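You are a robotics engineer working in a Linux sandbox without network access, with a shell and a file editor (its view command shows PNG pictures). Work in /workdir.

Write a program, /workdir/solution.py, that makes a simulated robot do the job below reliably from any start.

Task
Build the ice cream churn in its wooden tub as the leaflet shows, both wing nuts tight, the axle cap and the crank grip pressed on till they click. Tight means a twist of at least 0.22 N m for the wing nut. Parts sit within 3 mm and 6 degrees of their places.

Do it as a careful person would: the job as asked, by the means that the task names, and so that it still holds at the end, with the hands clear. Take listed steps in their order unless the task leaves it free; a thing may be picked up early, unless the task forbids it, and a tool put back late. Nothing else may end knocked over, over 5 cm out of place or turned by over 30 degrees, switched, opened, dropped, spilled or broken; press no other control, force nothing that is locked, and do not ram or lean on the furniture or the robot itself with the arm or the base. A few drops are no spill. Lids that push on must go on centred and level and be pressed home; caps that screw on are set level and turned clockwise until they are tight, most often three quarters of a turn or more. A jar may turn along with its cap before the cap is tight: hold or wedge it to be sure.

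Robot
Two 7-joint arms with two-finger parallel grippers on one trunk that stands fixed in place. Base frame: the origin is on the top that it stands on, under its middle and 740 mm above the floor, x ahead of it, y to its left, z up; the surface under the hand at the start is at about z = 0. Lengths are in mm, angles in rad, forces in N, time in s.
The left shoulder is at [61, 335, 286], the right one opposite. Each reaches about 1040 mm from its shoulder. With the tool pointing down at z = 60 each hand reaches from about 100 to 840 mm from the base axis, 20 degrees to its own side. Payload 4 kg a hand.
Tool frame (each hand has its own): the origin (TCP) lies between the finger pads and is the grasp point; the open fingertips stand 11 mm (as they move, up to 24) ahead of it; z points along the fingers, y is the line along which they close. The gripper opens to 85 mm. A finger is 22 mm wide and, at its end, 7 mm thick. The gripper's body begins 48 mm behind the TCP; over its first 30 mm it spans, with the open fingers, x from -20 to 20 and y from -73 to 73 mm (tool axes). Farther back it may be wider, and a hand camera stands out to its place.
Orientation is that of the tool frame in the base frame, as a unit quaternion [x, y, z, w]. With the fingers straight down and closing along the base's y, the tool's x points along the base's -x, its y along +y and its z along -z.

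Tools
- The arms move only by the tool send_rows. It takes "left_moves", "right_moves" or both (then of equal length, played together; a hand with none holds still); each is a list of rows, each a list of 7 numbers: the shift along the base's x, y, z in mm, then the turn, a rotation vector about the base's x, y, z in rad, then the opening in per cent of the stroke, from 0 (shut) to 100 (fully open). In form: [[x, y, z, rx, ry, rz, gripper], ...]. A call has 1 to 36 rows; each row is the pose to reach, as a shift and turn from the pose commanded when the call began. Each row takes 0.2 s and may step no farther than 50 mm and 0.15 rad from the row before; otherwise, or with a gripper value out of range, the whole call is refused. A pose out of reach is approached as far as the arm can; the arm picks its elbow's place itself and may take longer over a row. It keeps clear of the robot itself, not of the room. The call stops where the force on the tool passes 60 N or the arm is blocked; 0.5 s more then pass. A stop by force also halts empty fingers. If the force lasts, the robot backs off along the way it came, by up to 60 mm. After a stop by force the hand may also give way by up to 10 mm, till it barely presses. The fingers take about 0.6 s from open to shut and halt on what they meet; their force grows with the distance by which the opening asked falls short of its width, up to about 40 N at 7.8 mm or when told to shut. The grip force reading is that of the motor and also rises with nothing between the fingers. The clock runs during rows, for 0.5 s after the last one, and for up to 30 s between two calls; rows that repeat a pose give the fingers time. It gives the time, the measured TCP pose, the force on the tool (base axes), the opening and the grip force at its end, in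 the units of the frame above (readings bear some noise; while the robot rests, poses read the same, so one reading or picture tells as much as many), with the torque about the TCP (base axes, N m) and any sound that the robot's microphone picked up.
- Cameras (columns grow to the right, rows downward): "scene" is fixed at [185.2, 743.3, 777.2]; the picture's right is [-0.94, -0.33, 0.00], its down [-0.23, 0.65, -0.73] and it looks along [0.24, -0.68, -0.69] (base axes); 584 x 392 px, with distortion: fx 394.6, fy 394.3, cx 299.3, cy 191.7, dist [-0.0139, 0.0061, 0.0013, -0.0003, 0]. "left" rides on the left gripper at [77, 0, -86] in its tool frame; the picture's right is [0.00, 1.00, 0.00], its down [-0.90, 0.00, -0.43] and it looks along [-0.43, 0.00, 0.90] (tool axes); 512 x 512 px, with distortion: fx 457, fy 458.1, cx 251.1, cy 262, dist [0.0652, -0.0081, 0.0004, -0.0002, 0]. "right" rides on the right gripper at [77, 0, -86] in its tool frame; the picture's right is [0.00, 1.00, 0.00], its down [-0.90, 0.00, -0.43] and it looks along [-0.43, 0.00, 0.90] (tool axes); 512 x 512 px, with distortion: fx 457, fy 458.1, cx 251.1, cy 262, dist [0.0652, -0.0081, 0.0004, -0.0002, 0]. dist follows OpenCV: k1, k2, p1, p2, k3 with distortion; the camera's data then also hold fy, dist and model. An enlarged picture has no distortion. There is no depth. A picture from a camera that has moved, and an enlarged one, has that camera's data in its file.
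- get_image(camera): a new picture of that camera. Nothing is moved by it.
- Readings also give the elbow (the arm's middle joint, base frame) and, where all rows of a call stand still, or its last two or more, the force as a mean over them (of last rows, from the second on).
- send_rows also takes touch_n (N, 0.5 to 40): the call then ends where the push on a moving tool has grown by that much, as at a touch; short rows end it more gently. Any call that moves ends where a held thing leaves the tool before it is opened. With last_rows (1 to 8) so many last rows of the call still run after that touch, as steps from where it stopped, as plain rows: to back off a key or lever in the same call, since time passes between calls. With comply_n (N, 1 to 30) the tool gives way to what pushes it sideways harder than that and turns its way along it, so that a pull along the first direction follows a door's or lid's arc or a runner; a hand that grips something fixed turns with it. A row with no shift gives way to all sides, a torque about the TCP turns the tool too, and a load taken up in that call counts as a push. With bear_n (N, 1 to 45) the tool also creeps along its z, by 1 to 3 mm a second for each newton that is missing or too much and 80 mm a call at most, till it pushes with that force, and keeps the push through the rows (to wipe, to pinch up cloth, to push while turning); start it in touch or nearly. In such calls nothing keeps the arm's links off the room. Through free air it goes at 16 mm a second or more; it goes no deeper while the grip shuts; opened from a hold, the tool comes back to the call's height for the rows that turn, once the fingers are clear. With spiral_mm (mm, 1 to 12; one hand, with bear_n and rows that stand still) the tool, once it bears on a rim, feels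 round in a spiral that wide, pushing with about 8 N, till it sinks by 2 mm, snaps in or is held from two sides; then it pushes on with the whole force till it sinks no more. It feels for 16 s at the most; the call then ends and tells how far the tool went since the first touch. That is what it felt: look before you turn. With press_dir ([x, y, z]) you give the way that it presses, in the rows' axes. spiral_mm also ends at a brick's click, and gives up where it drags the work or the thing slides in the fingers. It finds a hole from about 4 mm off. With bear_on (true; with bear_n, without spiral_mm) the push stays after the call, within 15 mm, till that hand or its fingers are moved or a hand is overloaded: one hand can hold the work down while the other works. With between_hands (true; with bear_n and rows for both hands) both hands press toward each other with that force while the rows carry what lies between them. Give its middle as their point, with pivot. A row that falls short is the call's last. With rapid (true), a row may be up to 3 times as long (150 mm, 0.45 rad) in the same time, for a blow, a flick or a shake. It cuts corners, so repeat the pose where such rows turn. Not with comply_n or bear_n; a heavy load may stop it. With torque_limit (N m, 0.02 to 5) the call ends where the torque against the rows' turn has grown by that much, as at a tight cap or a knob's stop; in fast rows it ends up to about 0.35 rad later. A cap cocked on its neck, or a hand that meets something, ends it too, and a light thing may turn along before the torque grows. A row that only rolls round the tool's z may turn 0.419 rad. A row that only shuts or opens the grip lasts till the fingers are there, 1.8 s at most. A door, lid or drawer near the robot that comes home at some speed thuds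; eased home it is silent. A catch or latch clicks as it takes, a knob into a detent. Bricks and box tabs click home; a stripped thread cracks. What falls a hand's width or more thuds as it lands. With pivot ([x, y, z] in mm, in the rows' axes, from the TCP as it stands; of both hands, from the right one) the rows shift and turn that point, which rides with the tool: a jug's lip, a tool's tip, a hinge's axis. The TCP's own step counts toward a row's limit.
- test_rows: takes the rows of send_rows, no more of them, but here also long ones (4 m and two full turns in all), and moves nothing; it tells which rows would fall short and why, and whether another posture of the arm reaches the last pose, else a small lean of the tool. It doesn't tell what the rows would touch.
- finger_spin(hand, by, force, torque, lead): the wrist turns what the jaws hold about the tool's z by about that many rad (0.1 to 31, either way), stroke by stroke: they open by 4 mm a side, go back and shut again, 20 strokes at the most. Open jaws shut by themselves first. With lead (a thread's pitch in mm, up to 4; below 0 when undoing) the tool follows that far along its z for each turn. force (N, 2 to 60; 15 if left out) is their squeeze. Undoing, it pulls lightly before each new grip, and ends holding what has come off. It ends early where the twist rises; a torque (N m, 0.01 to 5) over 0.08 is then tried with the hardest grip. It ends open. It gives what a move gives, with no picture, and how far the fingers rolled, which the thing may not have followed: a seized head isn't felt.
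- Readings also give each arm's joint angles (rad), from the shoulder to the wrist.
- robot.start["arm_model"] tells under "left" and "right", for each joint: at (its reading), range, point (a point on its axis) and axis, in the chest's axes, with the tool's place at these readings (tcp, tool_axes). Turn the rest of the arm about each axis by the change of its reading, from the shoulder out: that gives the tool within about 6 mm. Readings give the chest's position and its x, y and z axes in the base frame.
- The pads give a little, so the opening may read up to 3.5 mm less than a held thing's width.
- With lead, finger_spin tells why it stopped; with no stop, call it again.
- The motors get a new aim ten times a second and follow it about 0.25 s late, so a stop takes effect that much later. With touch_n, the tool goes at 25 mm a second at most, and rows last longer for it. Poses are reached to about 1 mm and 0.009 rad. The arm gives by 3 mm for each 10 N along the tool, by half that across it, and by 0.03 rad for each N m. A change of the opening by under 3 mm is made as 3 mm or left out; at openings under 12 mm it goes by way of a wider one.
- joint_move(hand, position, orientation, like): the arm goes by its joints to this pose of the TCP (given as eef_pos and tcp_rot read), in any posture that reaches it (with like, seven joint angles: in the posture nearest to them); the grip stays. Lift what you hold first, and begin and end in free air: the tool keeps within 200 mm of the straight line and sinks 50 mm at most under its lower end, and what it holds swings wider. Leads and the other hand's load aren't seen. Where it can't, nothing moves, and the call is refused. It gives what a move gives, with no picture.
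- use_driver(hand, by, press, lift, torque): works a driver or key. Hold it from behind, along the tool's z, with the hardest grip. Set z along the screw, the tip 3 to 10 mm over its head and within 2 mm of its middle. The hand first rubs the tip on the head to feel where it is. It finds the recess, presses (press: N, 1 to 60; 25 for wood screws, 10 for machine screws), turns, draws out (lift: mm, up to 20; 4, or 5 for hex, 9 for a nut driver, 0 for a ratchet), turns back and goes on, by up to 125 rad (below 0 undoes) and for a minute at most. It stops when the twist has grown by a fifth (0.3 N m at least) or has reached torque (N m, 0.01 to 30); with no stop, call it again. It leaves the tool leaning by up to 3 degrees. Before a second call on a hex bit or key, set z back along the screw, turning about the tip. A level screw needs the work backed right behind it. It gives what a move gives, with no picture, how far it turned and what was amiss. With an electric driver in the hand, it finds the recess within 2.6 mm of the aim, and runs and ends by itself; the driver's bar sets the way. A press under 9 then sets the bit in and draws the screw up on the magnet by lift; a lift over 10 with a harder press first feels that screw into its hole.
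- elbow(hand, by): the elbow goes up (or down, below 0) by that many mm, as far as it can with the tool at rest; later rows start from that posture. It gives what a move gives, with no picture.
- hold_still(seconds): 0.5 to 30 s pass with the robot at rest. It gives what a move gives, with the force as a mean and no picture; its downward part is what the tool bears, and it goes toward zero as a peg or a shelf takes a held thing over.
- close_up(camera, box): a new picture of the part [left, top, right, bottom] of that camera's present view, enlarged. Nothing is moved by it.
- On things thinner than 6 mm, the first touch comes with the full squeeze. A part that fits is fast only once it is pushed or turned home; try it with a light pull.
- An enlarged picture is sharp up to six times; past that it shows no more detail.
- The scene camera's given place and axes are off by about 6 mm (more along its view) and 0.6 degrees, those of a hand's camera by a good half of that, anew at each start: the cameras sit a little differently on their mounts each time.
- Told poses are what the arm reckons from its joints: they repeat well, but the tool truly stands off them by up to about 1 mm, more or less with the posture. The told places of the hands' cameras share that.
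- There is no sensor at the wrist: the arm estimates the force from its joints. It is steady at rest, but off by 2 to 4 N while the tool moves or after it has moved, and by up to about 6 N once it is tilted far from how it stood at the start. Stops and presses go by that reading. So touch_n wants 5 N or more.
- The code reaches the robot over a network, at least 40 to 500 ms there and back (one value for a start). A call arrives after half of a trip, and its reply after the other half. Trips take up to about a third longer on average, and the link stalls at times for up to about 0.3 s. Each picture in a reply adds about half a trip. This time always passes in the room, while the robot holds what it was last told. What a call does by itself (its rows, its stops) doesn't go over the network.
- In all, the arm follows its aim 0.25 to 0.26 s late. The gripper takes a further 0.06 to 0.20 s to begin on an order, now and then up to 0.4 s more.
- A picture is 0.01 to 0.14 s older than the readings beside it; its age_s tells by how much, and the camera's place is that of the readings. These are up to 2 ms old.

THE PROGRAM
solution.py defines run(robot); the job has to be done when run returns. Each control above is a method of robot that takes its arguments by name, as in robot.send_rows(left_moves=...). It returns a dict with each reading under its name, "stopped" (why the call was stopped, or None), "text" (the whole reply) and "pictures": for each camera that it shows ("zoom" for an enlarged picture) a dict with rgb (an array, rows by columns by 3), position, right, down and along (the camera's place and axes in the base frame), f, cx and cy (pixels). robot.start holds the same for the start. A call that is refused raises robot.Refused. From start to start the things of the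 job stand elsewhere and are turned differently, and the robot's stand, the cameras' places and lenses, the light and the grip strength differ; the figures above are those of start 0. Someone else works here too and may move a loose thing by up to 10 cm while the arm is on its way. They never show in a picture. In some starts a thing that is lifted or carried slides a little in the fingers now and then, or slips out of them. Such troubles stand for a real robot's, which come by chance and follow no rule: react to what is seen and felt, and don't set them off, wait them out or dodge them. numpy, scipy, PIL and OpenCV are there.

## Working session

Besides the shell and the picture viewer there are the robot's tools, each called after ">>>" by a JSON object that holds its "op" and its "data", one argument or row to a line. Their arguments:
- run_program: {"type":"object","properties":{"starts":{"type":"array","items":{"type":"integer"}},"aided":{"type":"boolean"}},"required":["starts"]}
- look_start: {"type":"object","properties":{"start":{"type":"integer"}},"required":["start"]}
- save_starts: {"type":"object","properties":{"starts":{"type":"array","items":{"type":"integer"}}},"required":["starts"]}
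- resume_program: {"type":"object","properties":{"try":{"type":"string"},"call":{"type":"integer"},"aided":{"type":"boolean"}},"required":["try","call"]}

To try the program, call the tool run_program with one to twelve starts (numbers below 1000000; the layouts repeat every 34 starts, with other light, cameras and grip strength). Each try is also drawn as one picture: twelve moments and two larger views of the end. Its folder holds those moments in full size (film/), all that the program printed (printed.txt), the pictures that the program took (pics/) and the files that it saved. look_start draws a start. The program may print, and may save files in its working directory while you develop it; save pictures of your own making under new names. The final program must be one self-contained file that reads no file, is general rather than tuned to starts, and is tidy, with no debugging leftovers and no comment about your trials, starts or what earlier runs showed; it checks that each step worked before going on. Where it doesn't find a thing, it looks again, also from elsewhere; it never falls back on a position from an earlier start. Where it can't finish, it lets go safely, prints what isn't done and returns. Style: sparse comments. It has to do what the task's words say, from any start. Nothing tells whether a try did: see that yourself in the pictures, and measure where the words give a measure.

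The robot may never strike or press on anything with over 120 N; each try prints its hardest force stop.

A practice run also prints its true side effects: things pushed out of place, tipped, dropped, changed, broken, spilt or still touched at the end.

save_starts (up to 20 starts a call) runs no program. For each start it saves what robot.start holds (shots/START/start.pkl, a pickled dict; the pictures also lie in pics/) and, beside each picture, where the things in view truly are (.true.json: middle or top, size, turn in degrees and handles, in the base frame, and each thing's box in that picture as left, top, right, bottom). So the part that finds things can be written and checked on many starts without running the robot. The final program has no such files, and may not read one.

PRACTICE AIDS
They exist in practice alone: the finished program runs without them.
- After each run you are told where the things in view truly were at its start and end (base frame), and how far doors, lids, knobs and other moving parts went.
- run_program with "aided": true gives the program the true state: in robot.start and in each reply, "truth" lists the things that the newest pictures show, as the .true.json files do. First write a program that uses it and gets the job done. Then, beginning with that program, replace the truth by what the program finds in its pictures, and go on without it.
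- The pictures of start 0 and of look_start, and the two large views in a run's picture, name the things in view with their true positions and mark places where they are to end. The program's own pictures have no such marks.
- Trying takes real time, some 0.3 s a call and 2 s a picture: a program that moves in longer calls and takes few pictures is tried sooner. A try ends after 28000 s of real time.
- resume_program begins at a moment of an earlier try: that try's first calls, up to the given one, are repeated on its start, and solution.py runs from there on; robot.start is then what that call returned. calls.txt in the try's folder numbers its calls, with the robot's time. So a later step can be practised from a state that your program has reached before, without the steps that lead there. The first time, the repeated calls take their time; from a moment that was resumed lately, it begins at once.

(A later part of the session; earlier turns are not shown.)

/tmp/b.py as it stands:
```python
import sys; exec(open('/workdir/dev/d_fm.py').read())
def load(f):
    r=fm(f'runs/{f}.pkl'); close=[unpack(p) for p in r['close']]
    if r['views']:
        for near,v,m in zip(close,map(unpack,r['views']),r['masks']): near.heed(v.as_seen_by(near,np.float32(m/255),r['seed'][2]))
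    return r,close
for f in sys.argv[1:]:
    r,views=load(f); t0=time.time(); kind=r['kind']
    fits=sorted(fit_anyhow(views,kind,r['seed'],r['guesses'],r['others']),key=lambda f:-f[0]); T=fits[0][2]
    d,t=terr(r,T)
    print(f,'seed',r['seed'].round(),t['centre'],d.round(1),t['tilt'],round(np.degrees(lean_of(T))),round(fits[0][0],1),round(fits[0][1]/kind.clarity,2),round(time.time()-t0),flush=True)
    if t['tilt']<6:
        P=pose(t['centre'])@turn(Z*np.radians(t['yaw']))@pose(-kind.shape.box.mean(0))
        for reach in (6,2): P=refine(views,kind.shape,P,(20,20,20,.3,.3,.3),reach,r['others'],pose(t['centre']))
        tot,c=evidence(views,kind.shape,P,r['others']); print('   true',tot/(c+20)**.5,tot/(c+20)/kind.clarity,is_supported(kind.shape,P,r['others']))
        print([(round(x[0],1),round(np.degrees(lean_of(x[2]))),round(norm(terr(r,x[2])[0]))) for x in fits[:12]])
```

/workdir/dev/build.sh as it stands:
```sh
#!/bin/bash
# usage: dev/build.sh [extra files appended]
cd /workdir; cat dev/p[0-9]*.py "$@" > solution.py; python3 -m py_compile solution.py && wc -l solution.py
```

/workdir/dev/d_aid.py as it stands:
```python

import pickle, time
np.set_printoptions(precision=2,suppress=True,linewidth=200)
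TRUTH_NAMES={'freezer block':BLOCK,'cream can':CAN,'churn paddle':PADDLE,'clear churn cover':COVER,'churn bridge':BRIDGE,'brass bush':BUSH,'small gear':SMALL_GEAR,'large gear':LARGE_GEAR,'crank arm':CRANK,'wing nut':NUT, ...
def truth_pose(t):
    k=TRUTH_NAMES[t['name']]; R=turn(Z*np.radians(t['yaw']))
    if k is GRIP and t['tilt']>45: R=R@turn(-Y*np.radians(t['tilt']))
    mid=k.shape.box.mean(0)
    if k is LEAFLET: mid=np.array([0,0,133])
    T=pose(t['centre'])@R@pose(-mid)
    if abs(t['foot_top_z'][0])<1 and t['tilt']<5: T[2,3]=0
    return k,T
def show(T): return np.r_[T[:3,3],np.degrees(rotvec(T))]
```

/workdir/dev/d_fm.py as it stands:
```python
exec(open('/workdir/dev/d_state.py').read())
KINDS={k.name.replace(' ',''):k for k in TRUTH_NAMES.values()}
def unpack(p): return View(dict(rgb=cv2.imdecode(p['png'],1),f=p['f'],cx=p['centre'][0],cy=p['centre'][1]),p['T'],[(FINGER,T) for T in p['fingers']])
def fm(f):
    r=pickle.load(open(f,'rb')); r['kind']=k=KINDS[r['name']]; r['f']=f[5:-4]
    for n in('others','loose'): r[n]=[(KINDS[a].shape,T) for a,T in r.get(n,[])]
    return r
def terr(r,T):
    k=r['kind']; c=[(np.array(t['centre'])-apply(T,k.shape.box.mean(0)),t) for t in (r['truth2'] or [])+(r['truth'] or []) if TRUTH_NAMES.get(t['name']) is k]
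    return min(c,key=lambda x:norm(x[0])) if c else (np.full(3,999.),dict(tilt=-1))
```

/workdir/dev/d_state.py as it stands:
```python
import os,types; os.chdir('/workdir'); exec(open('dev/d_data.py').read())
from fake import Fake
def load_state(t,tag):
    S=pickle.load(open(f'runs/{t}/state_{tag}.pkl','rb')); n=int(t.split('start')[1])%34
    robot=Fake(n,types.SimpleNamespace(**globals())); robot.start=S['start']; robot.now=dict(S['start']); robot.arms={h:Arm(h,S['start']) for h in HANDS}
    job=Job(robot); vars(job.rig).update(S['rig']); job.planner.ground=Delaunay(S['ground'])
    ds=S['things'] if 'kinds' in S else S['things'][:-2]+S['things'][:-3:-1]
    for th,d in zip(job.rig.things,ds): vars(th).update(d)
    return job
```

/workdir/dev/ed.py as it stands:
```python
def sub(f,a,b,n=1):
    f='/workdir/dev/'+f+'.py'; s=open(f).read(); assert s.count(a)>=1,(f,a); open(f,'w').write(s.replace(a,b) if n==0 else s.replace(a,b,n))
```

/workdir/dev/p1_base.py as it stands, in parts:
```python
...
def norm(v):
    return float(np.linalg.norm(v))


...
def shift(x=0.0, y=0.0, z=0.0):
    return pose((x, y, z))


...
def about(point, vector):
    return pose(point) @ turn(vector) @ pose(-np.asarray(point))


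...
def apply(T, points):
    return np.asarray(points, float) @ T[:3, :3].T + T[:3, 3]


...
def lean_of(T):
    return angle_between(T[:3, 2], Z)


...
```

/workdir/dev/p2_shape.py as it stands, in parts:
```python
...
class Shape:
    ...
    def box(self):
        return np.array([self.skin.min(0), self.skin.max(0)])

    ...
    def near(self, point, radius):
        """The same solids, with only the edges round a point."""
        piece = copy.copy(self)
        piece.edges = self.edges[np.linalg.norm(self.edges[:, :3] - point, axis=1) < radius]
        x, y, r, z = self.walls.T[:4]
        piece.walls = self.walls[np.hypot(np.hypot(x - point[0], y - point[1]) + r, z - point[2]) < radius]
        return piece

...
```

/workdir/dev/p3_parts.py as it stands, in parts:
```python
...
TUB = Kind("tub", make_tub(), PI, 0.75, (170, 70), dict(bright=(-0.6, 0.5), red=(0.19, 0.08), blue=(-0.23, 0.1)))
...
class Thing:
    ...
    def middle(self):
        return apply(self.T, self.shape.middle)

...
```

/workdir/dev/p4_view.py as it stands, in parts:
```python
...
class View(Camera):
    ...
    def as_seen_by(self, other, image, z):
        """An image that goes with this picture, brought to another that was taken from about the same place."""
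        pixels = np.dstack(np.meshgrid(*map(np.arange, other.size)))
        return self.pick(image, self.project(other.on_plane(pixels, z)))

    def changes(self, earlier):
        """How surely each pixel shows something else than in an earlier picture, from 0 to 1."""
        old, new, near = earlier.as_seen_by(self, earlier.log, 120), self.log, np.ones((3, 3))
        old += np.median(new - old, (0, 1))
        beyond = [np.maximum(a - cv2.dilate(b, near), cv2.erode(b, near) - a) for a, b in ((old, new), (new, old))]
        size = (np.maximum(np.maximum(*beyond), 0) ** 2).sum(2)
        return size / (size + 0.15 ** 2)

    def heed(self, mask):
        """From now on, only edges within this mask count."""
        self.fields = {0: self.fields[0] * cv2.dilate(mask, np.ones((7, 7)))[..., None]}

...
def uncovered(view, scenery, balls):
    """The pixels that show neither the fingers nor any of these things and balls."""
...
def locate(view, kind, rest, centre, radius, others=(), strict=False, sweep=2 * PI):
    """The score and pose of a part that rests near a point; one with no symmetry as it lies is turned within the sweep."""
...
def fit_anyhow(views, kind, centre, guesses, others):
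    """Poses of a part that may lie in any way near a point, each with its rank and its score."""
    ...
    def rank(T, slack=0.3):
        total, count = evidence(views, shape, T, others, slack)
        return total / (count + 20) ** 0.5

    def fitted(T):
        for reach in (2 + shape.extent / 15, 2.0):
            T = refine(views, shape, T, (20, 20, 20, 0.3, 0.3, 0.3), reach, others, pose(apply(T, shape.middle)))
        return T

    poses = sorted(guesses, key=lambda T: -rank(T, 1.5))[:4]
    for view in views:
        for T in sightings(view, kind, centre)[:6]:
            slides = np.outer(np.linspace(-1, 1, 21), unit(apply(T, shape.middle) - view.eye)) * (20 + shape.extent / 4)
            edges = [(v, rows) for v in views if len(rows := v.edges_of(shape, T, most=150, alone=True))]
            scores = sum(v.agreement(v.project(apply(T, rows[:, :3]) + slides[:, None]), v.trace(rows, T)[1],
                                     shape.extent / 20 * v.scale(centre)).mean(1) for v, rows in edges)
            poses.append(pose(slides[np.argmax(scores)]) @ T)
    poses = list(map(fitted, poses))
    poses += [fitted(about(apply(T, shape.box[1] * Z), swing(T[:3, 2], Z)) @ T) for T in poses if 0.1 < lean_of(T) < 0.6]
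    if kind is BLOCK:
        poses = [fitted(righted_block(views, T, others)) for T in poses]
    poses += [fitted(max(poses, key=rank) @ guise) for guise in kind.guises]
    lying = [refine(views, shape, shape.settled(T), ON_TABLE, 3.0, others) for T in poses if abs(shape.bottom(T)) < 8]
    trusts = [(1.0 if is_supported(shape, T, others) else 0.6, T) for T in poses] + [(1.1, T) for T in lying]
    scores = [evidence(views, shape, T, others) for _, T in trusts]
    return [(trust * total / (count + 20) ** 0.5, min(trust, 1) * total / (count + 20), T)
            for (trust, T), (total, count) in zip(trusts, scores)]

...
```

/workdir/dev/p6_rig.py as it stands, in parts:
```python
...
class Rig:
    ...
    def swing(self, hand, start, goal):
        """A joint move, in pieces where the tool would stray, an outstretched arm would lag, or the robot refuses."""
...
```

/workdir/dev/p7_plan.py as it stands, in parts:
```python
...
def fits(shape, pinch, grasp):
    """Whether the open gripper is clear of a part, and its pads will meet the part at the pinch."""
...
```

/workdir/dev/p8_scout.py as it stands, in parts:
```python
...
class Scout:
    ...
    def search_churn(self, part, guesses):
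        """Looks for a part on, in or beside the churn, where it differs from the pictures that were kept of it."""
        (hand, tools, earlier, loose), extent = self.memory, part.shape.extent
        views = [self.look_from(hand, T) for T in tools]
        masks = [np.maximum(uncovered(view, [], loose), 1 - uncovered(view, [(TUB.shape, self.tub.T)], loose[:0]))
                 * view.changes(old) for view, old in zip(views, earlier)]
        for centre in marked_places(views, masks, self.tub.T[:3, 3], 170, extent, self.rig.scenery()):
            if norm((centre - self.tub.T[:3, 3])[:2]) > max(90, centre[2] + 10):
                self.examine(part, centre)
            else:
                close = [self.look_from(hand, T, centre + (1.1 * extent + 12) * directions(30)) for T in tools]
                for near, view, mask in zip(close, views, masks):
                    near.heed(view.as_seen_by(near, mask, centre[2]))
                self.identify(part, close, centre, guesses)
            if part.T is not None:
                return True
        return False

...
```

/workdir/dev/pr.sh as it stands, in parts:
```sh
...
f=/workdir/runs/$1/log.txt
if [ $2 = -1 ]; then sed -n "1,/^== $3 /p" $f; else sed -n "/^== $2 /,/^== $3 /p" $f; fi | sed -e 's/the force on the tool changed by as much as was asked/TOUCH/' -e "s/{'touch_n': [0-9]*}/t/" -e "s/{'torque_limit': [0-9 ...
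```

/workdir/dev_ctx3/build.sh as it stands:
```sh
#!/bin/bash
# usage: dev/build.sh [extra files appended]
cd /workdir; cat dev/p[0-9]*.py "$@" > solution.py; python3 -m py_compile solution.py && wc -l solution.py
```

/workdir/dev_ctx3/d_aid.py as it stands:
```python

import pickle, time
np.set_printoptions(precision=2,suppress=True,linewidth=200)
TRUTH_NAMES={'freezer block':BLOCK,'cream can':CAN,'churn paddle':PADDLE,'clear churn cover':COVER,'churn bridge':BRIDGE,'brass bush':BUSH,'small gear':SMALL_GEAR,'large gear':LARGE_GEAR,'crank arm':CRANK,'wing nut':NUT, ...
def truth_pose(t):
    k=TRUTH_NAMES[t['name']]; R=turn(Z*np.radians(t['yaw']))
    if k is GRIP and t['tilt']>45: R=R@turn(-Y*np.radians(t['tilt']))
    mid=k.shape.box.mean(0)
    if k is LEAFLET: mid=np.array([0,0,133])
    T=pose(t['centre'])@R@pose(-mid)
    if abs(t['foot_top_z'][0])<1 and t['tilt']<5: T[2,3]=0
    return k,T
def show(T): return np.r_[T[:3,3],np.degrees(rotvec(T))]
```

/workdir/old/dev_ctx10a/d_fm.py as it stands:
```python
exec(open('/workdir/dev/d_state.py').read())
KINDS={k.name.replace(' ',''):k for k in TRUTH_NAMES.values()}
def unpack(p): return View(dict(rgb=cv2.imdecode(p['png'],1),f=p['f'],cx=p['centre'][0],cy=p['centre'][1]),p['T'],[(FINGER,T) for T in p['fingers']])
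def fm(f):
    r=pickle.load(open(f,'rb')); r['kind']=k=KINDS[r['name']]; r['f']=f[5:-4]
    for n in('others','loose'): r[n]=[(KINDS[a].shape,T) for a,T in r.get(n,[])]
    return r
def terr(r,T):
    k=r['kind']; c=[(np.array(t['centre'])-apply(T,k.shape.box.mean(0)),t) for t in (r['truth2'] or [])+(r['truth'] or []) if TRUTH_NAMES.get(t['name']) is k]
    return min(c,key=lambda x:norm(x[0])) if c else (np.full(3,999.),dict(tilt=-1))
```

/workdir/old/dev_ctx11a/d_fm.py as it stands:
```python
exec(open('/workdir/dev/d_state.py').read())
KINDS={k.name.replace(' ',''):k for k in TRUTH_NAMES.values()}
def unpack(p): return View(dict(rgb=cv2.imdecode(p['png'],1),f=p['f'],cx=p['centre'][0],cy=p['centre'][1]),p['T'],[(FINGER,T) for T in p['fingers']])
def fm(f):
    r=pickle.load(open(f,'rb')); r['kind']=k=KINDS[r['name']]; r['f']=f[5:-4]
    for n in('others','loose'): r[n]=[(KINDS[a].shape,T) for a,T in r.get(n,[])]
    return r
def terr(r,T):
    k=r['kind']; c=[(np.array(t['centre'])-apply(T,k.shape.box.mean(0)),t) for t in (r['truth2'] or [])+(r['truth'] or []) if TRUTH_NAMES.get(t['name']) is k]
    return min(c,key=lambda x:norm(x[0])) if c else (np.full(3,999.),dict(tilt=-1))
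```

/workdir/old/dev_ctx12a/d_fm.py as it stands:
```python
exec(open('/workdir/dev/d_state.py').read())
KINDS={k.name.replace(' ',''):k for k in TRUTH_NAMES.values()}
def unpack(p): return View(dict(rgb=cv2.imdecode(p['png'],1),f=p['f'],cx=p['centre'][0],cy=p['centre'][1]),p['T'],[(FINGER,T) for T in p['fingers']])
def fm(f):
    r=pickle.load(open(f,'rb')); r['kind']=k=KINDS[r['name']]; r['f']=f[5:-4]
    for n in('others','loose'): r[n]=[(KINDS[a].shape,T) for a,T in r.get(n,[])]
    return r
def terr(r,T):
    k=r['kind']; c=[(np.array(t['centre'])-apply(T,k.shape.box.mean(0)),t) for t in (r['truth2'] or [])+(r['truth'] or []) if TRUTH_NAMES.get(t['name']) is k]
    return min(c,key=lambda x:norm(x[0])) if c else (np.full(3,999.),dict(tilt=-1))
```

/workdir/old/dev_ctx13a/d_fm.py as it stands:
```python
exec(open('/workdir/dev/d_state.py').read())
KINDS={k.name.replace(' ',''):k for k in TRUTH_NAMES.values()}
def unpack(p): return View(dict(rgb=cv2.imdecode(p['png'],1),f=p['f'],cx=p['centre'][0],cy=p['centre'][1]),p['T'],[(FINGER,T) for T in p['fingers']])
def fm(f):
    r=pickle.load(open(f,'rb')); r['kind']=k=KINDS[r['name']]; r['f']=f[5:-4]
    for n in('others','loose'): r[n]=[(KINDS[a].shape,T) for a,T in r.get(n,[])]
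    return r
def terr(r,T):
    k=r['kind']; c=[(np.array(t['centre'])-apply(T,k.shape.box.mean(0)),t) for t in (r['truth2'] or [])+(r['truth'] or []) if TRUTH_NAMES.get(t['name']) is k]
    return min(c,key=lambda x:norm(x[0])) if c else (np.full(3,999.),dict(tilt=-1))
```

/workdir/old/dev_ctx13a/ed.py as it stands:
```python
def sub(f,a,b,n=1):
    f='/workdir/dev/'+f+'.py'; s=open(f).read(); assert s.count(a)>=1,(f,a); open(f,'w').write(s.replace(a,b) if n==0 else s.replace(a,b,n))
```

View /tmp/m.png

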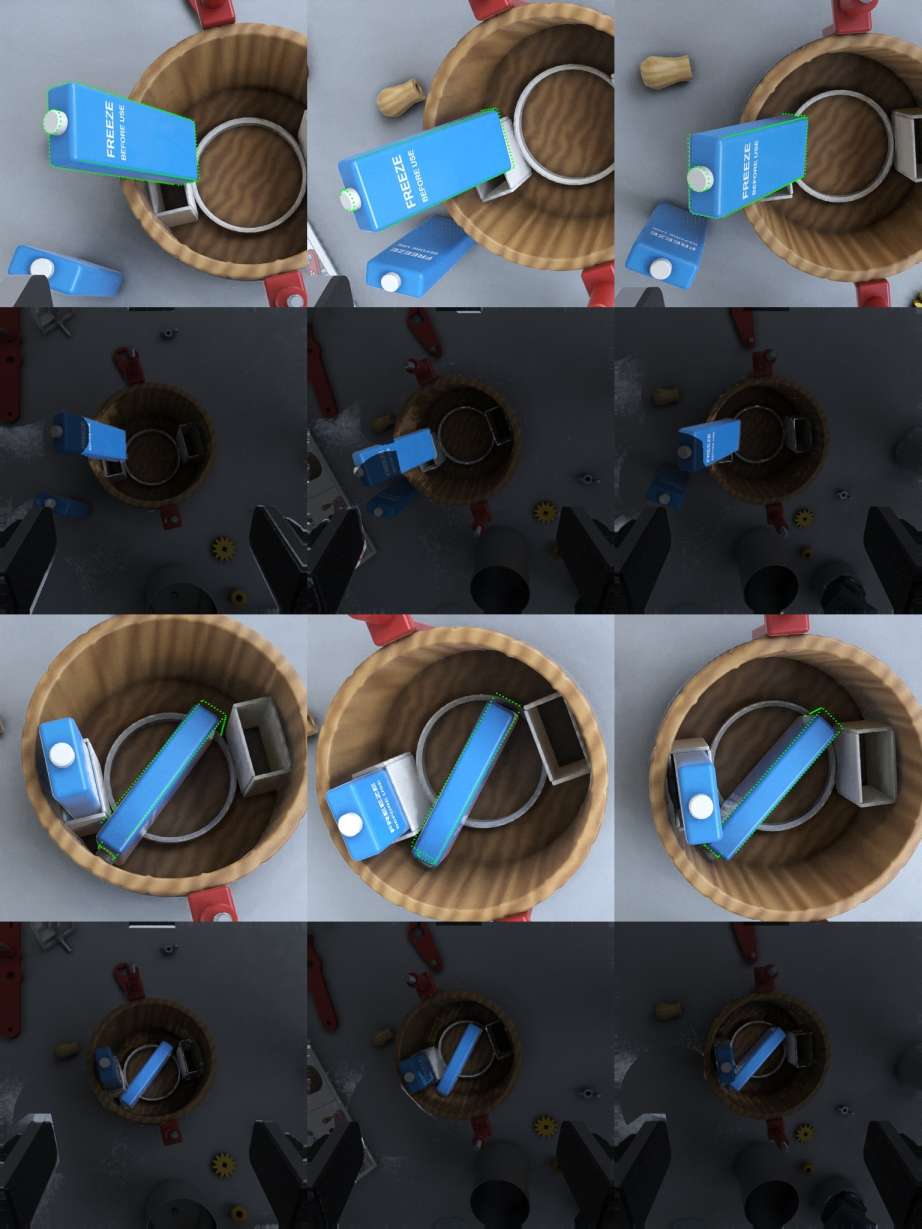

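```bash
cd /workdir/dev; cat > /tmp/e.py <<'E'
from ed import sub
sub('p4_view','''    poses += [fitted(about(apply(T, shape.box[1] * Z), swing(T[:3, 2], Z)) @ T) for T in poses if 0.1 < lean_of(T) < 0.6]
''','')
sub('p4_view','''    poses = sorted(guesses, key=lambda T: -rank(T, 1.5))[:4]
    for view in views:
''','''    poses = sorted(guesses, key=lambda T: -rank(T, 1.5))[:4]
    for view in views:
        poses.append(locate(view, kind, shift(z=centre[2] - shape.middle[2]), centre, 12 + shape.extent / 3, others)[1])
''')
sub('p8_scout','''        masks = [np.maximum(uncovered(view, [], loose), 1 - uncovered(view, [(TUB.shape, self.tub.T)], loose[:0]))
                 * view.changes(old) for view, old in zip(views, earlier)]
''','''        changes = [view.changes(old) for view, old in zip(views, earlier)]
        masks = [np.maximum(uncovered(view, [], loose), 1 - uncovered(view, [(TUB.shape, self.tub.T)], loose[:0])) * change
                 for view, change in zip(views, changes)]
''')
sub('p8_scout','''                for near, view, mask in zip(close, views, masks):
                    near.heed(view.as_seen_by(near, mask, centre[2]))''','''                for near, view, change in zip(close, views, changes):
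                    near.heed(view.as_seen_by(near, change, centre[2]))''')
E
PYTHONPATH=. python3 /tmp/e.py; cd ..; python3 /tmp/b.py 045_start5/fm059 045_start5/fm061 045_start5/fm063 045_start25/fm065| grep seed; sed -n 150,196p dev/p4_view.py
```

```text
045_start5/fm059 seed [500.  19.  84.] [498.0, 29.0, 87.0] [ 0.3 -0.3 -0.6] 4 4 15.7 0.93 20
045_start5/fm061 seed [500.  19.  84.] [498.0, 29.0, 87.0] [ 0.3 -0.5 -0.1] 4 4 16.1 0.96 19
045_start5/fm063 seed [500.  19.  84.] [498.0, 29.0, 87.0] [ 0.3 -0.5  0.1] 4 4 16.0 0.95 19
045_start25/fm065 seed [ 356. -139.   52.] [352.0, -127.0, 43.0] [2.8 3.9 0.1] 84 78 11.2 0.76 19
        if len(rows) < 12:
            return 0.0
        uv, normal = self.trace(rows, T)
        agrees = self.agreement(uv[None], normal, slack * self.scale(T[:3, 3]))[0]
        if not strict:
            return float(agrees.mean())
        ways, slant = circle(1)[:48:6].T, doubled(normal)
        rarity = 1 / ((np.maximum(slant @ slant.T, 0) ** 2).mean(1) + 0.05)
        groups = np.c_[((uv - uv.mean(0)) @ ways > 0) * rarity[:, None], np.maximum(slant @ ways, 0) + 0.02]
        return float(agrees.mean() + (agrees @ groups / (groups.sum(0) + 1e-9)).min()) / 2


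def doubled(normal):
    return np.c_[normal[:, 0] ** 2 - normal[:, 1] ** 2, 2 * normal[:, 0] * normal[:, 1]]


def twist_columns(frame, points, slope):
    """How the misses change with a small shift and turn in the given frame."""
    local = slope @ frame[:3, :3]
    return np.c_[local, np.cross(apply(inv(frame), points), local)]


def robust_step(A, miss, weight, sigma, state, reach):
    """A least-squares step that ignores outliers and is drawn toward a zero state."""
    step, prior = np.zeros(len(sigma)), 1 / np.maximum(sigma, 1e-7) ** 2
    for width in (2, 1, 0.5, 0.35):
        w = weight / (1 + ((miss - A @ step) / (width * reach)) ** 2) ** 2
        step = np.linalg.solve(A.T @ (A * w[:, None]) + np.diag(prior), A.T @ (w * miss) - prior * state)
    return step


def refine(views, shape, T, sigma, reach=3.0, others=(), frame=None):
    """Fits a pose to the edges in some pictures; sigma tells how free it is in the frame's six ways."""
    frame = pose(T[:3, 3]) if frame is None else frame
    state, fitted, edges = np.zeros(6), T, None
    for k, span in enumerate(np.geomspace(reach, max(0.6, 1.2 / views[0].scale(T[:3, 3])), 6)):
        edges = edges if k % 3 else [view.edges_of(shape, fitted, others) for view in views]
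        found = [view.measure(rows, fitted, span) for view, rows in zip(views, edges) if len(rows) >= 12]
        if not found:
            return T
        p, slope, miss, weight = map(np.concatenate, zip(*found))
        weight *= EDGE_TRUST * len(found) / len(p)
        state += robust_step(twist_columns(frame, p, slope), miss, weight, np.array(sigma, float), state, span)
        fitted = frame @ nudge(state) @ inv(frame) @ T
    return fitted
```

```bash
cd /workdir; cat > /tmp/c.py <<'E'
import sys,glob
exec(open('/workdir/dev/d_fm.py').read())
def load(f):
    r=fm(f); close=[unpack(p) for p in r['close']]
    if r['views']:
        for near,v,m in zip(close,map(unpack,r['views']),r['masks']): near.heed(v.as_seen_by(near,np.float32(m/255),r['seed'][2]))
    return r,close
fs=[]
for f in sorted(glob.glob('runs/03[4-9]*/fm*.pkl')+glob.glob('runs/04[0-3]*/fm*.pkl')):
    r=pickle.load(open(f,'rb'))
    if r.get('who')=='search_churn' and r['name']!='freezerblock' and 'close' in r: fs.append(f)
fs=fs[::max(1,len(fs)//64)][int(sys.argv[1])::2]
for f in fs:
    r,views=load(f); kind=r['kind']
    try: fits=sorted(fit_anyhow(views,kind,r['seed'],r['guesses'],r['others']),key=lambda f:-f[0])
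    except Exception as e: print(f,'EXC',e); continue
    T=fits[0][2]; d,t=terr(r,T); d0,_=terr(r,r['F'])
    ch=abs(norm(d)-norm(d0))>1.5 or abs(lean_of(T)-lean_of(r['F']))>.2
    print('CH' if ch else 'same',r['f'],kind.name,'err',round(norm(d0),1),'>',round(norm(d),1),'tilt',t['tilt'],round(np.degrees(lean_of(r['F']))),'>',round(np.degrees(lean_of(T))),'rel',round(fits[0][1]/kind.clarity,2),flush=True)
E
(OMP_NUM_THREADS=1 python3 /tmp/c.py 0 > /tmp/c0.out 2>&1 &  OMP_NUM_THREADS=1 python3 /tmp/c.py 1 > /tmp/c1.out 2>&1; wait); cat /tmp/c?.out | grep -c same; cat /tmp/c?.out | grep -v same
```

```text
38
CH 036_start32/fm205 wing nut err 179.1 > 184.9 tilt 0 101 > 85 rel 0.25
CH 036_start32/fm107 wing nut err 159.1 > 150.4 tilt 0 23 > 1 rel 0.09
```

```bash
cd /workdir; cp -r dev old/dev_ctx13b; dev/build.sh dev/d_aid.py dev/d_log.py; awk 'length>130{print FILENAME": "FNR": "length}' dev/p*.py | wc -l; awk 'length>120' dev/p*.py | wc -l
```

```text
2657 solution.py
2
37
```

>>> {"op": "run_program", "data": {
  "starts": [35,37,38,41,44,48,49,54],
  "aided": true
}}

```text
start 35: the program ran to its end; ended at 1544 s after 791 calls; force stops 0; side effects: none; picture: runs/046_start35/film.png
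truly, at the start (base frame, mm): freezer block middle [497.0, 102.0, 66.0], turned -147.0 degrees; freezer block middle [106.0, 197.0, 66.0], turned -13.0 degrees; cream can middle [354.0, 242.0, 64.0], turned -103.0 degrees; churn paddle middle [285.0, -223.0, 86.0], turned 173.0 degrees; clear churn cover middle [401.0, 417.0, 11.0], turned 107.0 degrees; churn bridge middle [494.0, -296.0, 26.0], turned 152.0 degrees; brass bush middle [250.0, 317.0, 9.0], turned 165.0 degrees; small gear middle [514.0, 357.0, 5.0], turned 49.0 degrees; large gear middle [142.0, -174.0, 11.0], turned 107.0 degrees; crank arm middle [494.0, -100.0, 15.0], turned 72.0 degrees; wing nut middle [485.0, 210.0, 9.0], turned -108.0 degrees; wing nut middle [162.0, -274.0, 9.0], turned 29.0 degrees; axle cap middle [403.0, -160.0, 8.0], turned 110.0 degrees; wooden crank grip middle [225.0, -326.0, 12.0], turned -64.0 degrees; churn tub middle [345.0, 0.0, 90.0], turned -90.0 degrees; leaflet middle [704.0, 84.0, 133.0], turned -78.0 degrees
truly, at the end (base frame, mm): freezer block middle [411.0, 1.0, 78.0], turned -90.0 degrees; freezer block middle [279.0, 0.0, 78.0], turned -90.0 degrees; cream can middle [344.0, 1.0, 76.0], turned -151.0 degrees; churn paddle middle [345.0, 0.0, 102.0], turned 91.0 degrees; clear churn cover middle [345.0, 1.0, 145.0], turned 0.0 degrees; churn bridge middle [345.0, 0.0, 185.0], turned -90.0 degrees; brass bush middle [345.0, 0.0, 169.0], turned 139.0 degrees; small gear middle [344.0, 1.0, 183.0], turned -89.0 degrees; large gear middle [345.0, -49.0, 189.0], turned -89.0 degrees; crank arm middle [344.0, -77.0, 206.0], turned -91.0 degrees; wing nut middle [345.0, -112.0, 179.0], turned -62.0 degrees; wing nut middle [345.0, 112.0, 179.0],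 turned 46.0 degrees; axle cap middle [345.0, -49.0, 209.0], turned 82.0 degrees; wooden crank grip middle [344.0, -112.0, 219.0], turned -125.0 degrees
done

start 37: the program ran to its end; ended at 1510 s after 857 calls; force stops 0; side effects: none; picture: runs/046_start37/film.png
truly, at the start (base frame, mm): freezer block middle [315.0, 423.0, 66.0], turned 112.0 degrees; freezer block middle [505.0, 266.0, 66.0], turned -130.0 degrees; cream can middle [312.0, 213.0, 64.0], turned 9.0 degrees; churn paddle middle [186.0, -354.0, 86.0], turned -88.0 degrees; clear churn cover middle [522.0, 91.0, 11.0], turned 65.0 degrees; churn bridge middle [534.0, -291.0, 26.0], turned -90.0 degrees; brass bush middle [305.0, 347.0, 9.0], turned 82.0 degrees; small gear middle [389.0, 403.0, 5.0], turned -5.0 degrees; large gear middle [322.0, -195.0, 11.0], turned -64.0 degrees; crank arm middle [376.0, -307.0, 15.0], turned -68.0 degrees; wing nut middle [419.0, 209.0, 9.0], turned -134.0 degrees; wing nut middle [349.0, -422.0, 9.0], turned -163.0 degrees; axle cap middle [266.0, -338.0, 8.0], turned 119.0 degrees; wooden crank grip middle [153.0, 46.0, 12.0], turned -61.0 degrees; churn tub middle [345.0, 0.0, 90.0], turned -90.0 degrees; leaflet middle [710.0, 31.0, 133.0], turned -89.0 degrees
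truly, at the end (base frame, mm): freezer block middle [279.0, 0.0, 78.0], turned 90.0 degrees; freezer block middle [411.0, 0.0, 78.0], turned -90.0 degrees; cream can middle [344.0, 0.0, 76.0], turned -36.0 degrees; churn paddle middle [345.0, 0.0, 102.0], turned 92.0 degrees; clear churn cover middle [344.0, 0.0, 145.0], turned 38.0 degrees; churn bridge middle [344.0, 1.0, 185.0], turned -90.0 degrees; brass bush middle [345.0, 0.0, 169.0], turned 58.0 degrees; small gear middle [345.0, 0.0, 183.0], turned -92.0 degrees; large gear middle [344.0, -48.0, 189.0], turned 90.0 degrees; crank arm middle [343.0, -76.0, 206.0], turned -92.0 degrees; wing nut middle [344.0, -112.0, 179.0], turned -70.0 degrees; wing nut middle [344.0, 112.0, 179.0], turned -43.0 degrees; axle cap middle [344.0, -48.0, 209.0], turned 88.0 degrees; wooden crank grip middle [342.0, -111.0, 219.0], turned 157.0 degrees
Trouble: [1051s] the crank is not where it was.
Trouble: [1178s] the crank does not go in.
done

start 38: the program ran to its end; ended at 1339 s after 825 calls; force stops 0; side effects: none; picture: runs/046_start38/film.png
truly, at the start (base frame, mm): freezer block middle [578.0, 302.0, 66.0], turned -114.0 degrees; freezer block middle [486.0, 0.0, 66.0], turned 87.0 degrees; cream can middle [287.0, 358.0, 64.0], turned -77.0 degrees; churn paddle middle [111.0, -148.0, 86.0], turned -89.0 degrees; clear churn cover middle [414.0, 521.0, 11.0], turned -5.0 degrees; churn bridge middle [564.0, 74.0, 26.0], turned 91.0 degrees; brass bush middle [360.0, 268.0, 9.0], turned 85.0 degrees; small gear middle [694.0, 388.0, 5.0], turned -54.0 degrees; large gear middle [393.0, -200.0, 11.0], turned 19.0 degrees; crank arm middle [501.0, -219.0, 15.0], turned -61.0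 degrees; wing nut middle [448.0, 283.0, 9.0], turned 176.0 degrees; wing nut middle [494.0, -74.0, 9.0], turned -117.0 degrees; axle cap middle [89.0, 25.0, 8.0], turned 126.0 degrees; wooden crank grip middle [273.0, -155.0, 12.0], turned -179.0 degrees; churn tub middle [345.0, 100.0, 90.0], turned -90.0 degrees; leaflet middle [712.0, 37.0, 133.0], turned -87.0 degrees
truly, at the end (base frame, mm): freezer block middle [412.0, 100.0, 78.0], turned -90.0 degrees; freezer block middle [280.0, 101.0, 78.0], turned 91.0 degrees; cream can middle [345.0, 100.0, 76.0], turned -137.0 degrees; churn paddle middle [346.0, 100.0, 102.0], turned -89.0 degrees; clear churn cover middle [345.0, 101.0, 145.0], turned -22.0 degrees; churn bridge middle [344.0, 101.0, 185.0], turned -90.0 degrees; brass bush middle [346.0, 101.0, 169.0], turned 68.0 degrees; small gear middle [345.0, 101.0, 183.0], turned 176.0 degrees; large gear middle [345.0, 52.0, 189.0], turned -179.0 degrees; crank arm middle [345.0, 25.0, 206.0], turned -90.0 degrees; wing nut middle [346.0, -11.0, 179.0], turned -149.0 degrees; wing nut middle [344.0, 212.0, 179.0], turned 49.0 degrees; axle cap middle [345.0, 52.0, 209.0], turned -160.0 degrees; wooden crank grip middle [344.0, -11.0, 219.0], turned 23.0 degrees
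Trouble: [314s] the cover is not where it was.
done

start 41: the program ran to its end; ended at 1593 s after 840 calls; force stops 0; side effects: none; picture: runs/046_start41/film.png
truly, at the start (base frame, mm): freezer block middle [572.0, 161.0, 66.0], turned 84.0 degrees; freezer block middle [413.0, 258.0, 66.0], turned -3.0 degrees; cream can middle [131.0, 131.0, 64.0], turned 46.0 degrees; churn paddle middle [497.0, -224.0, 86.0], turned 5.0 degrees; clear churn cover middle [393.0, 444.0, 11.0], turned -170.0 degrees; churn bridge middle [404.0, -396.0, 26.0], turned -10.0 degrees; brass bush middle [623.0, 340.0, 9.0], turned -86.0 degrees; small gear middle [186.0, 299.0, 5.0], turned 163.0 degrees; large gear middle [149.0, -81.0, 11.0], turned -83.0 degrees; crank arm middle [197.0, -366.0, 15.0], turned 80.0 degrees; wing nut middle [488.0, -76.0, 9.0], turned 35.0 degrees; wing nut middle [133.0, -211.0, 9.0], turned 8.0 degrees; wooden crank grip middle [204.0, 17.0, 12.0], turned 128.0 degrees; churn tub middle [345.0, 0.0, 90.0], turned -90.0 degrees; leaflet middle [718.0, -44.0, 133.0], turned -94.0 degrees
truly, at the end (base frame, mm): freezer block middle [280.0, 0.0, 78.0], turned 90.0 degrees; freezer block middle [412.0, 0.0, 78.0], turned -90.0 degrees; cream can middle [345.0, 0.0, 76.0], turned 46.0 degrees; churn paddle middle [345.0, -1.0, 102.0], turned -90.0 degrees; clear churn cover middle [346.0, 0.0, 145.0], turned 53.0 degrees; churn bridge middle [346.0, 0.0, 185.0], turned -90.0 degrees; brass bush middle [346.0, 0.0, 169.0], turned -119.0 degrees; small gear middle [345.0, 0.0, 183.0], turned -178.0 degrees; large gear middle [346.0, -49.0, 189.0], turned 91.0 degrees; crank arm middle [345.0, -77.0, 206.0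], turned -91.0 degrees; wing nut middle [345.0, 112.0, 179.0], turned 41.0 degrees; wing nut middle [345.0, -112.0, 179.0], turned -156.0 degrees; axle cap middle [346.0, -49.0, 209.0], turned 47.0 degrees; wooden crank grip middle [344.0, -112.0, 219.0], turned 77.0 degrees
Trouble: [523s] the wing nut is not where it was.
done

start 44: the program ran to its end; ended at 1610 s after 881 calls; force stops 0; side effects: none; picture: runs/046_start44/film.png
truly, at the start (base frame, mm): freezer block middle [82.0, 200.0, 66.0], turned 83.0 degrees; freezer block middle [622.0, 342.0, 66.0], turned -105.0 degrees; cream can middle [304.0, 228.0, 64.0], turned 3.0 degrees; churn paddle middle [164.0, -260.0, 86.0], turned -168.0 degrees; clear churn cover middle [473.0, 386.0, 11.0], turned -179.0 degrees; churn bridge middle [566.0, -343.0, 26.0], turned -91.0 degrees; brass bush middle [318.0, 326.0, 9.0], turned -174.0 degrees; small gear middle [558.0, 166.0, 5.0], turned 121.0 degrees; large gear middle [476.0, -188.0, 11.0], turned 91.0 degrees; crank arm middle [283.0, -349.0, 15.0], turned -22.0 degrees; wing nut middle [444.0, 266.0, 9.0], turned -149.0 degrees; wing nut middle [318.0, -176.0, 9.0], turned -12.0 degrees; axle cap middle [444.0, -297.0, 8.0], turned 103.0 degrees; wooden crank grip middle [504.0, 2.0, 12.0], turned 157.0 degrees; churn tub middle [345.0, 0.0, 90.0], turned -90.0 degrees; leaflet middle [710.0, 37.0, 133.0], turned -92.0 degrees
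truly, at the end (base frame, mm): freezer block middle [280.0, 2.0, 78.0], turned 90.0 degrees; freezer block middle [412.0, 0.0, 78.0], turned -90.0 degrees; cream can middle [345.0, 1.0, 76.0], turned -41.0 degrees; churn paddle middle [345.0, 1.0, 102.0], turned 88.0 degrees; clear churn cover middle [345.0, 2.0, 145.0], turned 105.0 degrees; churn bridge middle [345.0, 1.0, 185.0], turned -90.0 degrees; small gear middle [345.0, 2.0, 183.0], turned 88.0 degrees; large gear middle [344.0, -48.0, 189.0], turned -89.0 degrees; crank arm middle [344.0, -75.0, 206.0], turned -90.0 degrees; wing nut middle [344.0, -111.0, 179.0], turned -70.0 degrees; wing nut middle [346.0, 113.0, 179.0], turned 41.0 degrees; axle cap middle [344.0, -47.0, 209.0], turned 177.0 degrees; wooden crank grip middle [344.0, -111.0, 219.0], turned -60.0 degrees
Trouble: [1116s] the large gear left the fingers.
Trouble: [1299s] the crank grip left the fingers.
done

start 48: the program ran to its end; ended at 1582 s after 879 calls; force stops 0; side effects: none; picture: runs/046_start48/film.png
truly, at the start (base frame, mm): freezer block middle [486.0, 94.0, 66.0], turned 79.0 degrees; freezer block middle [546.0, 111.0, 66.0], turned -122.0 degrees; cream can middle [335.0, 208.0, 64.0], turned 179.0 degrees; churn paddle middle [178.0, -172.0, 86.0], turned 92.0 degrees; clear churn cover middle [458.0, 296.0, 11.0], turned -81.0 degrees; churn bridge middle [557.0, -305.0, 26.0], turned 105.0 degrees; brass bush middle [228.0, 247.0, 9.0], turned 94.0 degrees; small gear middle [178.0, 154.0, 5.0], turned 174.0 degrees; large gear middle [357.0, -215.0, 11.0], turned -24.0 degrees; crank arm middle [562.0, -23.0, 15.0], turned 165.0 degrees; wing nut middle [488.0, 413.0, 9.0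], turned -149.0 degrees; axle cap middle [471.0, -222.0, 8.0], turned -90.0 degrees; wooden crank grip middle [487.0, -138.0, 12.0], turned 51.0 degrees; churn tub middle [345.0, 0.0, 90.0], turned -90.0 degrees; leaflet middle [737.0, 44.0, 133.0], turned -91.0 degrees
truly, at the end (base frame, mm): freezer block middle [411.0, 2.0, 78.0], turned 90.0 degrees; freezer block middle [280.0, 0.0, 78.0], turned -90.0 degrees; cream can middle [345.0, 2.0, 76.0], turned 150.0 degrees; churn paddle middle [345.0, 2.0, 102.0], turned 88.0 degrees; clear churn cover middle [345.0, 2.0, 145.0], turned -128.0 degrees; churn bridge middle [344.0, 1.0, 185.0], turned -90.0 degrees; brass bush middle [346.0, 2.0, 169.0], turned 68.0 degrees; small gear middle [345.0, 2.0, 183.0], turned 90.0 degrees; large gear middle [345.0, -48.0, 189.0], turned -179.0 degrees; crank arm middle [345.0, -75.0, 206.0], turned -90.0 degrees; wing nut middle [346.0, -111.0, 179.0], turned -157.0 degrees; wing nut middle [344.0, 113.0, 179.0], turned -126.0 degrees; axle cap middle [345.0, -47.0, 209.0], turned -30.0 degrees; wooden crank grip middle [345.0, -111.0, 219.0], turned -112.0 degrees
Trouble: [298s] the cover is not where it was.
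Trouble: [429s] it is not clear how the bridge sits in the fingers.
Trouble: [430s] the bridge left the fingers.
done

start 49: the program ran to its end; ended at 1541 s after 889 calls; force stops 0; side effects: none; picture: runs/046_start49/film.png
truly, at the start (base frame, mm): freezer block middle [334.0, 161.0, 66.0], turned -116.0 degrees; freezer block middle [348.0, 64.0, 66.0], turned -32.0 degrees; cream can middle [277.0, 266.0, 64.0], turned 159.0 degrees; churn paddle middle [359.0, -20.0, 86.0], turned -97.0 degrees; clear churn cover middle [439.0, 505.0, 11.0], turned 179.0 degrees; churn bridge middle [338.0, -227.0, 26.0], turned -102.0 degrees; brass bush middle [385.0, 227.0, 9.0], turned -135.0 degrees; small gear middle [326.0, 452.0, 5.0], turned 151.0 degrees; large gear middle [143.0, -166.0, 11.0], turned 40.0 degrees; crank arm middle [453.0, -189.0, 15.0], turned 129.0 degrees; wing nut middle [185.0, -239.0, 9.0], turned -6.0 degrees; wooden crank grip middle [207.0, -310.0, 12.0], turned 150.0 degrees; leaflet middle [561.0, 151.0, 133.0], turned -89.0 degrees; churn tub middle [195.0, 50.0, 90.0], turned -90.0 degrees
truly, at the end (base frame, mm): freezer block middle [262.0, 50.0, 78.0], turned -90.0 degrees; freezer block middle [130.0, 50.0, 78.0], turned -90.0 degrees; cream can middle [195.0, 51.0, 76.0], turned 115.0 degrees; churn paddle middle [195.0, 50.0, 102.0], turned -87.0 degrees; clear churn cover middle [195.0, 51.0, 145.0], turned 120.0 degrees; churn bridge middle [195.0, 51.0, 185.0], turned -90.0 degrees; brass bush middle [195.0, 51.0, 170.0], turned -82.0 degrees; small gear middle [195.0, 51.0, 184.0], turned 88.0 degrees; large gear middle [195.0, 2.0, 189.0], turned -88.0 degrees; crank arm middle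 [195.0, -26.0, 206.0], turned -91.0 degrees; wing nut middle [195.0, 162.0, 179.0], turned -25.0 degrees; wing nut middle [195.0, -62.0, 179.0], turned -170.0 degrees; axle cap middle [195.0, 2.0, 209.0], turned -55.0 degrees; wooden crank grip middle [194.0, -61.0, 219.0], turned -179.0 degrees
Trouble: [394s] the bridge is not where it was.
Trouble: [1251s] the crank grip is not in its seat.
done

start 54: the program ran to its end; ended at 1728 s after 871 calls; force stops 0; side effects: none; picture: runs/046_start54/film.png
truly, at the start (base frame, mm): freezer block middle [725.0, -128.0, 66.0], turned -109.0 degrees; freezer block middle [604.0, -184.0, 66.0], turned 61.0 degrees; cream can middle [824.0, -188.0, 64.0], turned -109.0 degrees; churn paddle middle [298.0, -66.0, 86.0], turned -163.0 degrees; clear churn cover middle [993.0, 90.0, 11.0], turned 28.0 degrees; churn bridge middle [352.0, -198.0, 26.0], turned -176.0 degrees; brass bush middle [782.0, -17.0, 9.0], turned 95.0 degrees; small gear middle [718.0, 27.0, 5.0], turned -53.0 degrees; large gear middle [152.0, -74.0, 11.0], turned -3.0 degrees; crank arm middle [601.0, 184.0, 15.0], turned 56.0 degrees; wing nut middle [688.0, 195.0, 9.0], turned -68.0 degrees; wing nut middle [326.0, 173.0, 9.0], turned -51.0 degrees; axle cap middle [235.0, 112.0, 8.0], turned 161.0 degrees; wooden crank grip middle [180.0, 1.0, 12.0], turned -108.0 degrees; leaflet middle [503.0, -391.0, 133.0], turned 178.0 degrees; churn tub middle [550.0, 5.0, 90.0], turned -180.0 degrees
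truly, at the end (base frame, mm): freezer block middle [541.0, 56.0, 78.0], turned 10.0 degrees; freezer block middle [563.0, -76.0, 78.0], turned 10.0 degrees; cream can middle [552.0, -10.0, 76.0], turned -23.0 degrees; churn paddle middle [552.0, -10.0, 102.0], turned -173.0 degrees; clear churn cover middle [552.0, -10.0, 145.0], turned 145.0 degrees; churn bridge middle [551.0, -10.0, 185.0], turned -170.0 degrees; small gear middle [552.0, -10.0, 183.0], turned 98.0 degrees; large gear middle [503.0, -18.0, 189.0], turned -169.0 degrees; crank arm middle [476.0, -23.0, 206.0], turned -171.0 degrees; wing nut middle [441.0, -29.0, 179.0], turned -129.0 degrees; wing nut middle [662.0, 9.0, 179.0], turned 29.0 degrees; axle cap middle [503.0, -18.0, 209.0], turned 126.0 degrees; wooden crank grip middle [441.0, -28.0, 219.0], turned -90.0 degrees
Trouble: [1175s] the tub is not where it was.
Trouble: [1188s] the tub is not where it was.
done
```

```bash
cd /workdir; L=runs/046_start54/log.txt; n=$(grep -n "TROUBLE" $L | head -1 | cut -d: -f1); sed -n "$((n-22)),$((n+16))p" $L | sed -e 's/the force on the tool changed by as much as was asked/TOUCH/' | cut -c1-210
```

```text
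1138 #550 swing r  J part=[301.7 -48.5 258.1] F=[0.0, 1.1, -0.2] w=24.4  
1140 #551 swing r  J part=[301.1 -48.3  29.4] F=[0.7, 1.8, 0.8] w=24.4  
   [143] measure_hold bush d=[ 0.5 -0.  -0.8 -0.2  0.7  0.2] sc=0.62>0.67/176 at [301.3 -47.4  30.   -0.5  -1.2 164.8] true-est=[0.7 1.5 2. ] yaw=-70.0 tilt=2
1143 #553 put_down r [0.2, -0.7, -24.4, 0.0] {'touch_n': 7} part=[302.5 -49.4   6.3] F=[-0.9, 1.3, 2.2] w=24.4  
1145 #554 put_down r [-0.5, 0.4, -8.3, -0.0] {'touch_n': 7} part=[301.4 -48.2  -1.5] F=[0.1, 0.3, 3.2] w=24.4  
1147 #555 back_off r [0.0, 0.0, 0.0, 0.0]  tcp=[304.2 -38.5  32.8] F=[0.5, 0.6, 2.0] w=32.5  
1149 #556 back_off r [2.5, 7.7, 22.4, 0.0]  tcp=[306.6 -30.9  56.1] F=[0.1, 0.7, -0.8] w=32.5  
1151 #557 lift_clear r [0.0, 0.3, 30.2, 0.0] {'touch_n': 20} tcp=[306.4 -30.6  86.1] F=[-0.4, 1.1, -1.1] w=32.5  
  plan bush right cost=4.0 w=25 tilt=0/0 from [302. -49.   0.  -0.  -0. -90.] to [ 550.    6.  160.    0.   -0. -135.] cpu=65
   [144] locate_approach bush d=[ 0.1  3.  -0.  -0.   0.  -0. ] sc=0.07>0.90/159 at [301.8 -45.8  -0.   -0.    0.  -90. ] true-est=[ 0.2 -0.2  0. ] yaw=-70.0 tilt=0
       rel=1.20
1158 #560 approach r [45.1, 3.0, -68.2, 0.0]  tcp=[301.7 -46.   77.2] F=[-0.7, 0.2, 0.8] w=41.6  
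   [145] approach bush d=[-0.  -0.  -0.4 -0.   0.   0.1] sc=0.80>0.85/171 at [301.8 -45.8  -0.4  -0.    0.  -89.9] true-est=[ 0.2 -0.2  0.4] yaw=-70.0 tilt=0
1162 #562 approach r [-0.0, 0.1, -41.7, 0.0] {'touch_n': 12} tcp=[302.3 -45.7  35.7] F=[0.3, 0.9, 1.3] w=41.6  
1163 #563 pick r [0.0, 0.0, 0.0, 0.0]  tcp=[302.3 -45.7  36.1] F=[0.6, 0.4, 2.1] w=23.1  
1165 #564 lift_clear r [0.2, 0.0, 30.1, 0.0] {'touch_n': 20} part=[301.6 -46.1  30.3] F=[-0.6, 1.0, -1.4] w=23.1  
   [146] measure_hold bush d=[ 0.3  0.1  0.4 -0.2 -0.4 -0.2] sc=0.23>0.75/133 at [301.8 -46.2  29.9  -0.9   0.2 -89.6] true-est=[1.1 0.1 0.1] yaw=-68.0 tilt=1
1170 #566 swing r  J part=[302.5 -46.2 260.3] F=[1.3, 1.3, -1.2] w=23.1  
1173 #567 swing r  J part=[512.3  46.1 260. ] F=[0.1, 0.1, 0.3] w=23.1  
1175 #568 swing r  J part=[511.7  45.9 209.9] F=[-0.2, 1.1, 1.4] w=23.1  
   [147] measure_hold bush d=[ 0.  -0.  -0.1 -0.  -0.2 -0. ] sc=0.81>0.81/135 at [ 511.7   45.9  210.    -0.     0.5 -135.1] true-est=[ 0.3 -0.8  0. ] yaw=-114.0 tilt=1
   [148] track bridge d=[ 2.2 -0.1 -0.   0.   0.  -0.1] sc=0.07>0.11/281 at [552.1   5.6 160.   -0.    0.  179.3] true-est=[ -1.1 -15.6  -0.5] yaw=-170.0 tilt=0
!! TROUBLE Trouble the tub is not where it was ['insert', 'aim', 'track_churn']
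1178 #571 lift_clear r [-0.2, 0.1, 30.1, -0.0] {'touch_n': 20} part=[512.3  45.5 240. ] F=[0.3, 1.1, -0.9] w=23.1  
1184 #572 swing r  J part=[539.2  -6.6 311.2] F=[1.7, -0.5, 0.0] w=23.1  
   [149] track bridge d=[-1.1  1.  -0.  -0.   0.   1.6] sc=0.15>0.21/186 at [ 548.8    6.8  160.     0.    -0.  -179.1] true-est=[  2.2 -16.8  -0.5] yaw=-170.0 tilt=0
   [150] track bridge d=[ 4.3 -2.2  0.   0.  -0.   2.8] sc=0.42>0.46/103 at [ 453.6   -8.4  160.     0.    -0.  -146.1] true-est=[97.4 -1.6 -0.5] yaw=-170.0 tilt=0
1188 #574 swing r  J part=[399.6   2.7 209.3] F=[1.5, 0.4, 0.4] w=23.1  
   [151] measure_hold bush d=[ 0.  -0.  -0.  -0.   0.1 -0. ] sc=0.74>0.74/134 at [ 399.8    2.7  209.3    0.2   -0.2 -100.9] true-est=[ 1.3 -0.7 -0.3] yaw=-80.0 tilt=1
   [152] track bridge d=[-1.2  1.3  0.  -0.   0.  -0.1] sc=0.00>0.05/312 at [ 452.3   -7.1  160.     0.    -0.  -146.2] true-est=[98.7 -2.9 -0.5] yaw=-170.0 tilt=0
!! TROUBLE Trouble the tub is not where it was ['insert', 'aim', 'track_churn']
1192 #577 lift_clear r [-0.1, -0.1, 29.9, 0.0] {'touch_n': 20} part=[400.    2.5 239.4] F=[1.1, 0.6, -1.8] w=23.1  
1196 #578 swing r  J part=[444.2 -21.5 311.2] F=[0.8, 0.9, -0.3] w=23.1  
   [153] track bridge d=[ 0.1  2.3  0.   0.  -0.   0.4] sc=-0.01>0.11/196 at [ 453.7   -6.1  160.     0.    -0.  -145.7] true-est=[97.3 -3.9 -0.5] yaw=-170.0 tilt=0
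   [154] track bridge d=[-0. -0.  0. -0.  0. -0.] sc=0.87>0.87/328 at [ 550.4   -9.3  160.     0.    -0.  -170.1] true-est=[ 0.6 -0.7 -0.5] yaw=-170.0 tilt=0
1202 #580 swing r  J part=[506.4  22.7 209.8] F=[-1.4, 0.6, 1.3] w=23.1  
   [155] measure_hold bush d=[ 0.  0. -0. -0. -0. -0.] sc=0.81>0.81/134 at [ 506.5   22.7  209.8    0.2    0.1 -124.5] true-est=[ 0.5 -0.6  0.2] yaw=-103.0 tilt=1
   [156] track bridge d=[ 0.  -0.2  0.   0.  -0.  -0. ] sc=0.84>0.86/305 at [ 550.4   -9.5  160.     0.    -0.  -170.1] true-est=[ 0.6 -0.5 -0.5] yaw=-170.0 tilt=0
   [157] pinpoint paddle d=[ 1.  -1.1  0.  -0.   0.  -0.1] sc=0.27>0.66/30 at [ 552.   -10.    16.5    0.    -0.  -108.9] true-est=[ 0.  0. -0.] yaw=-110.0 tilt=0
```

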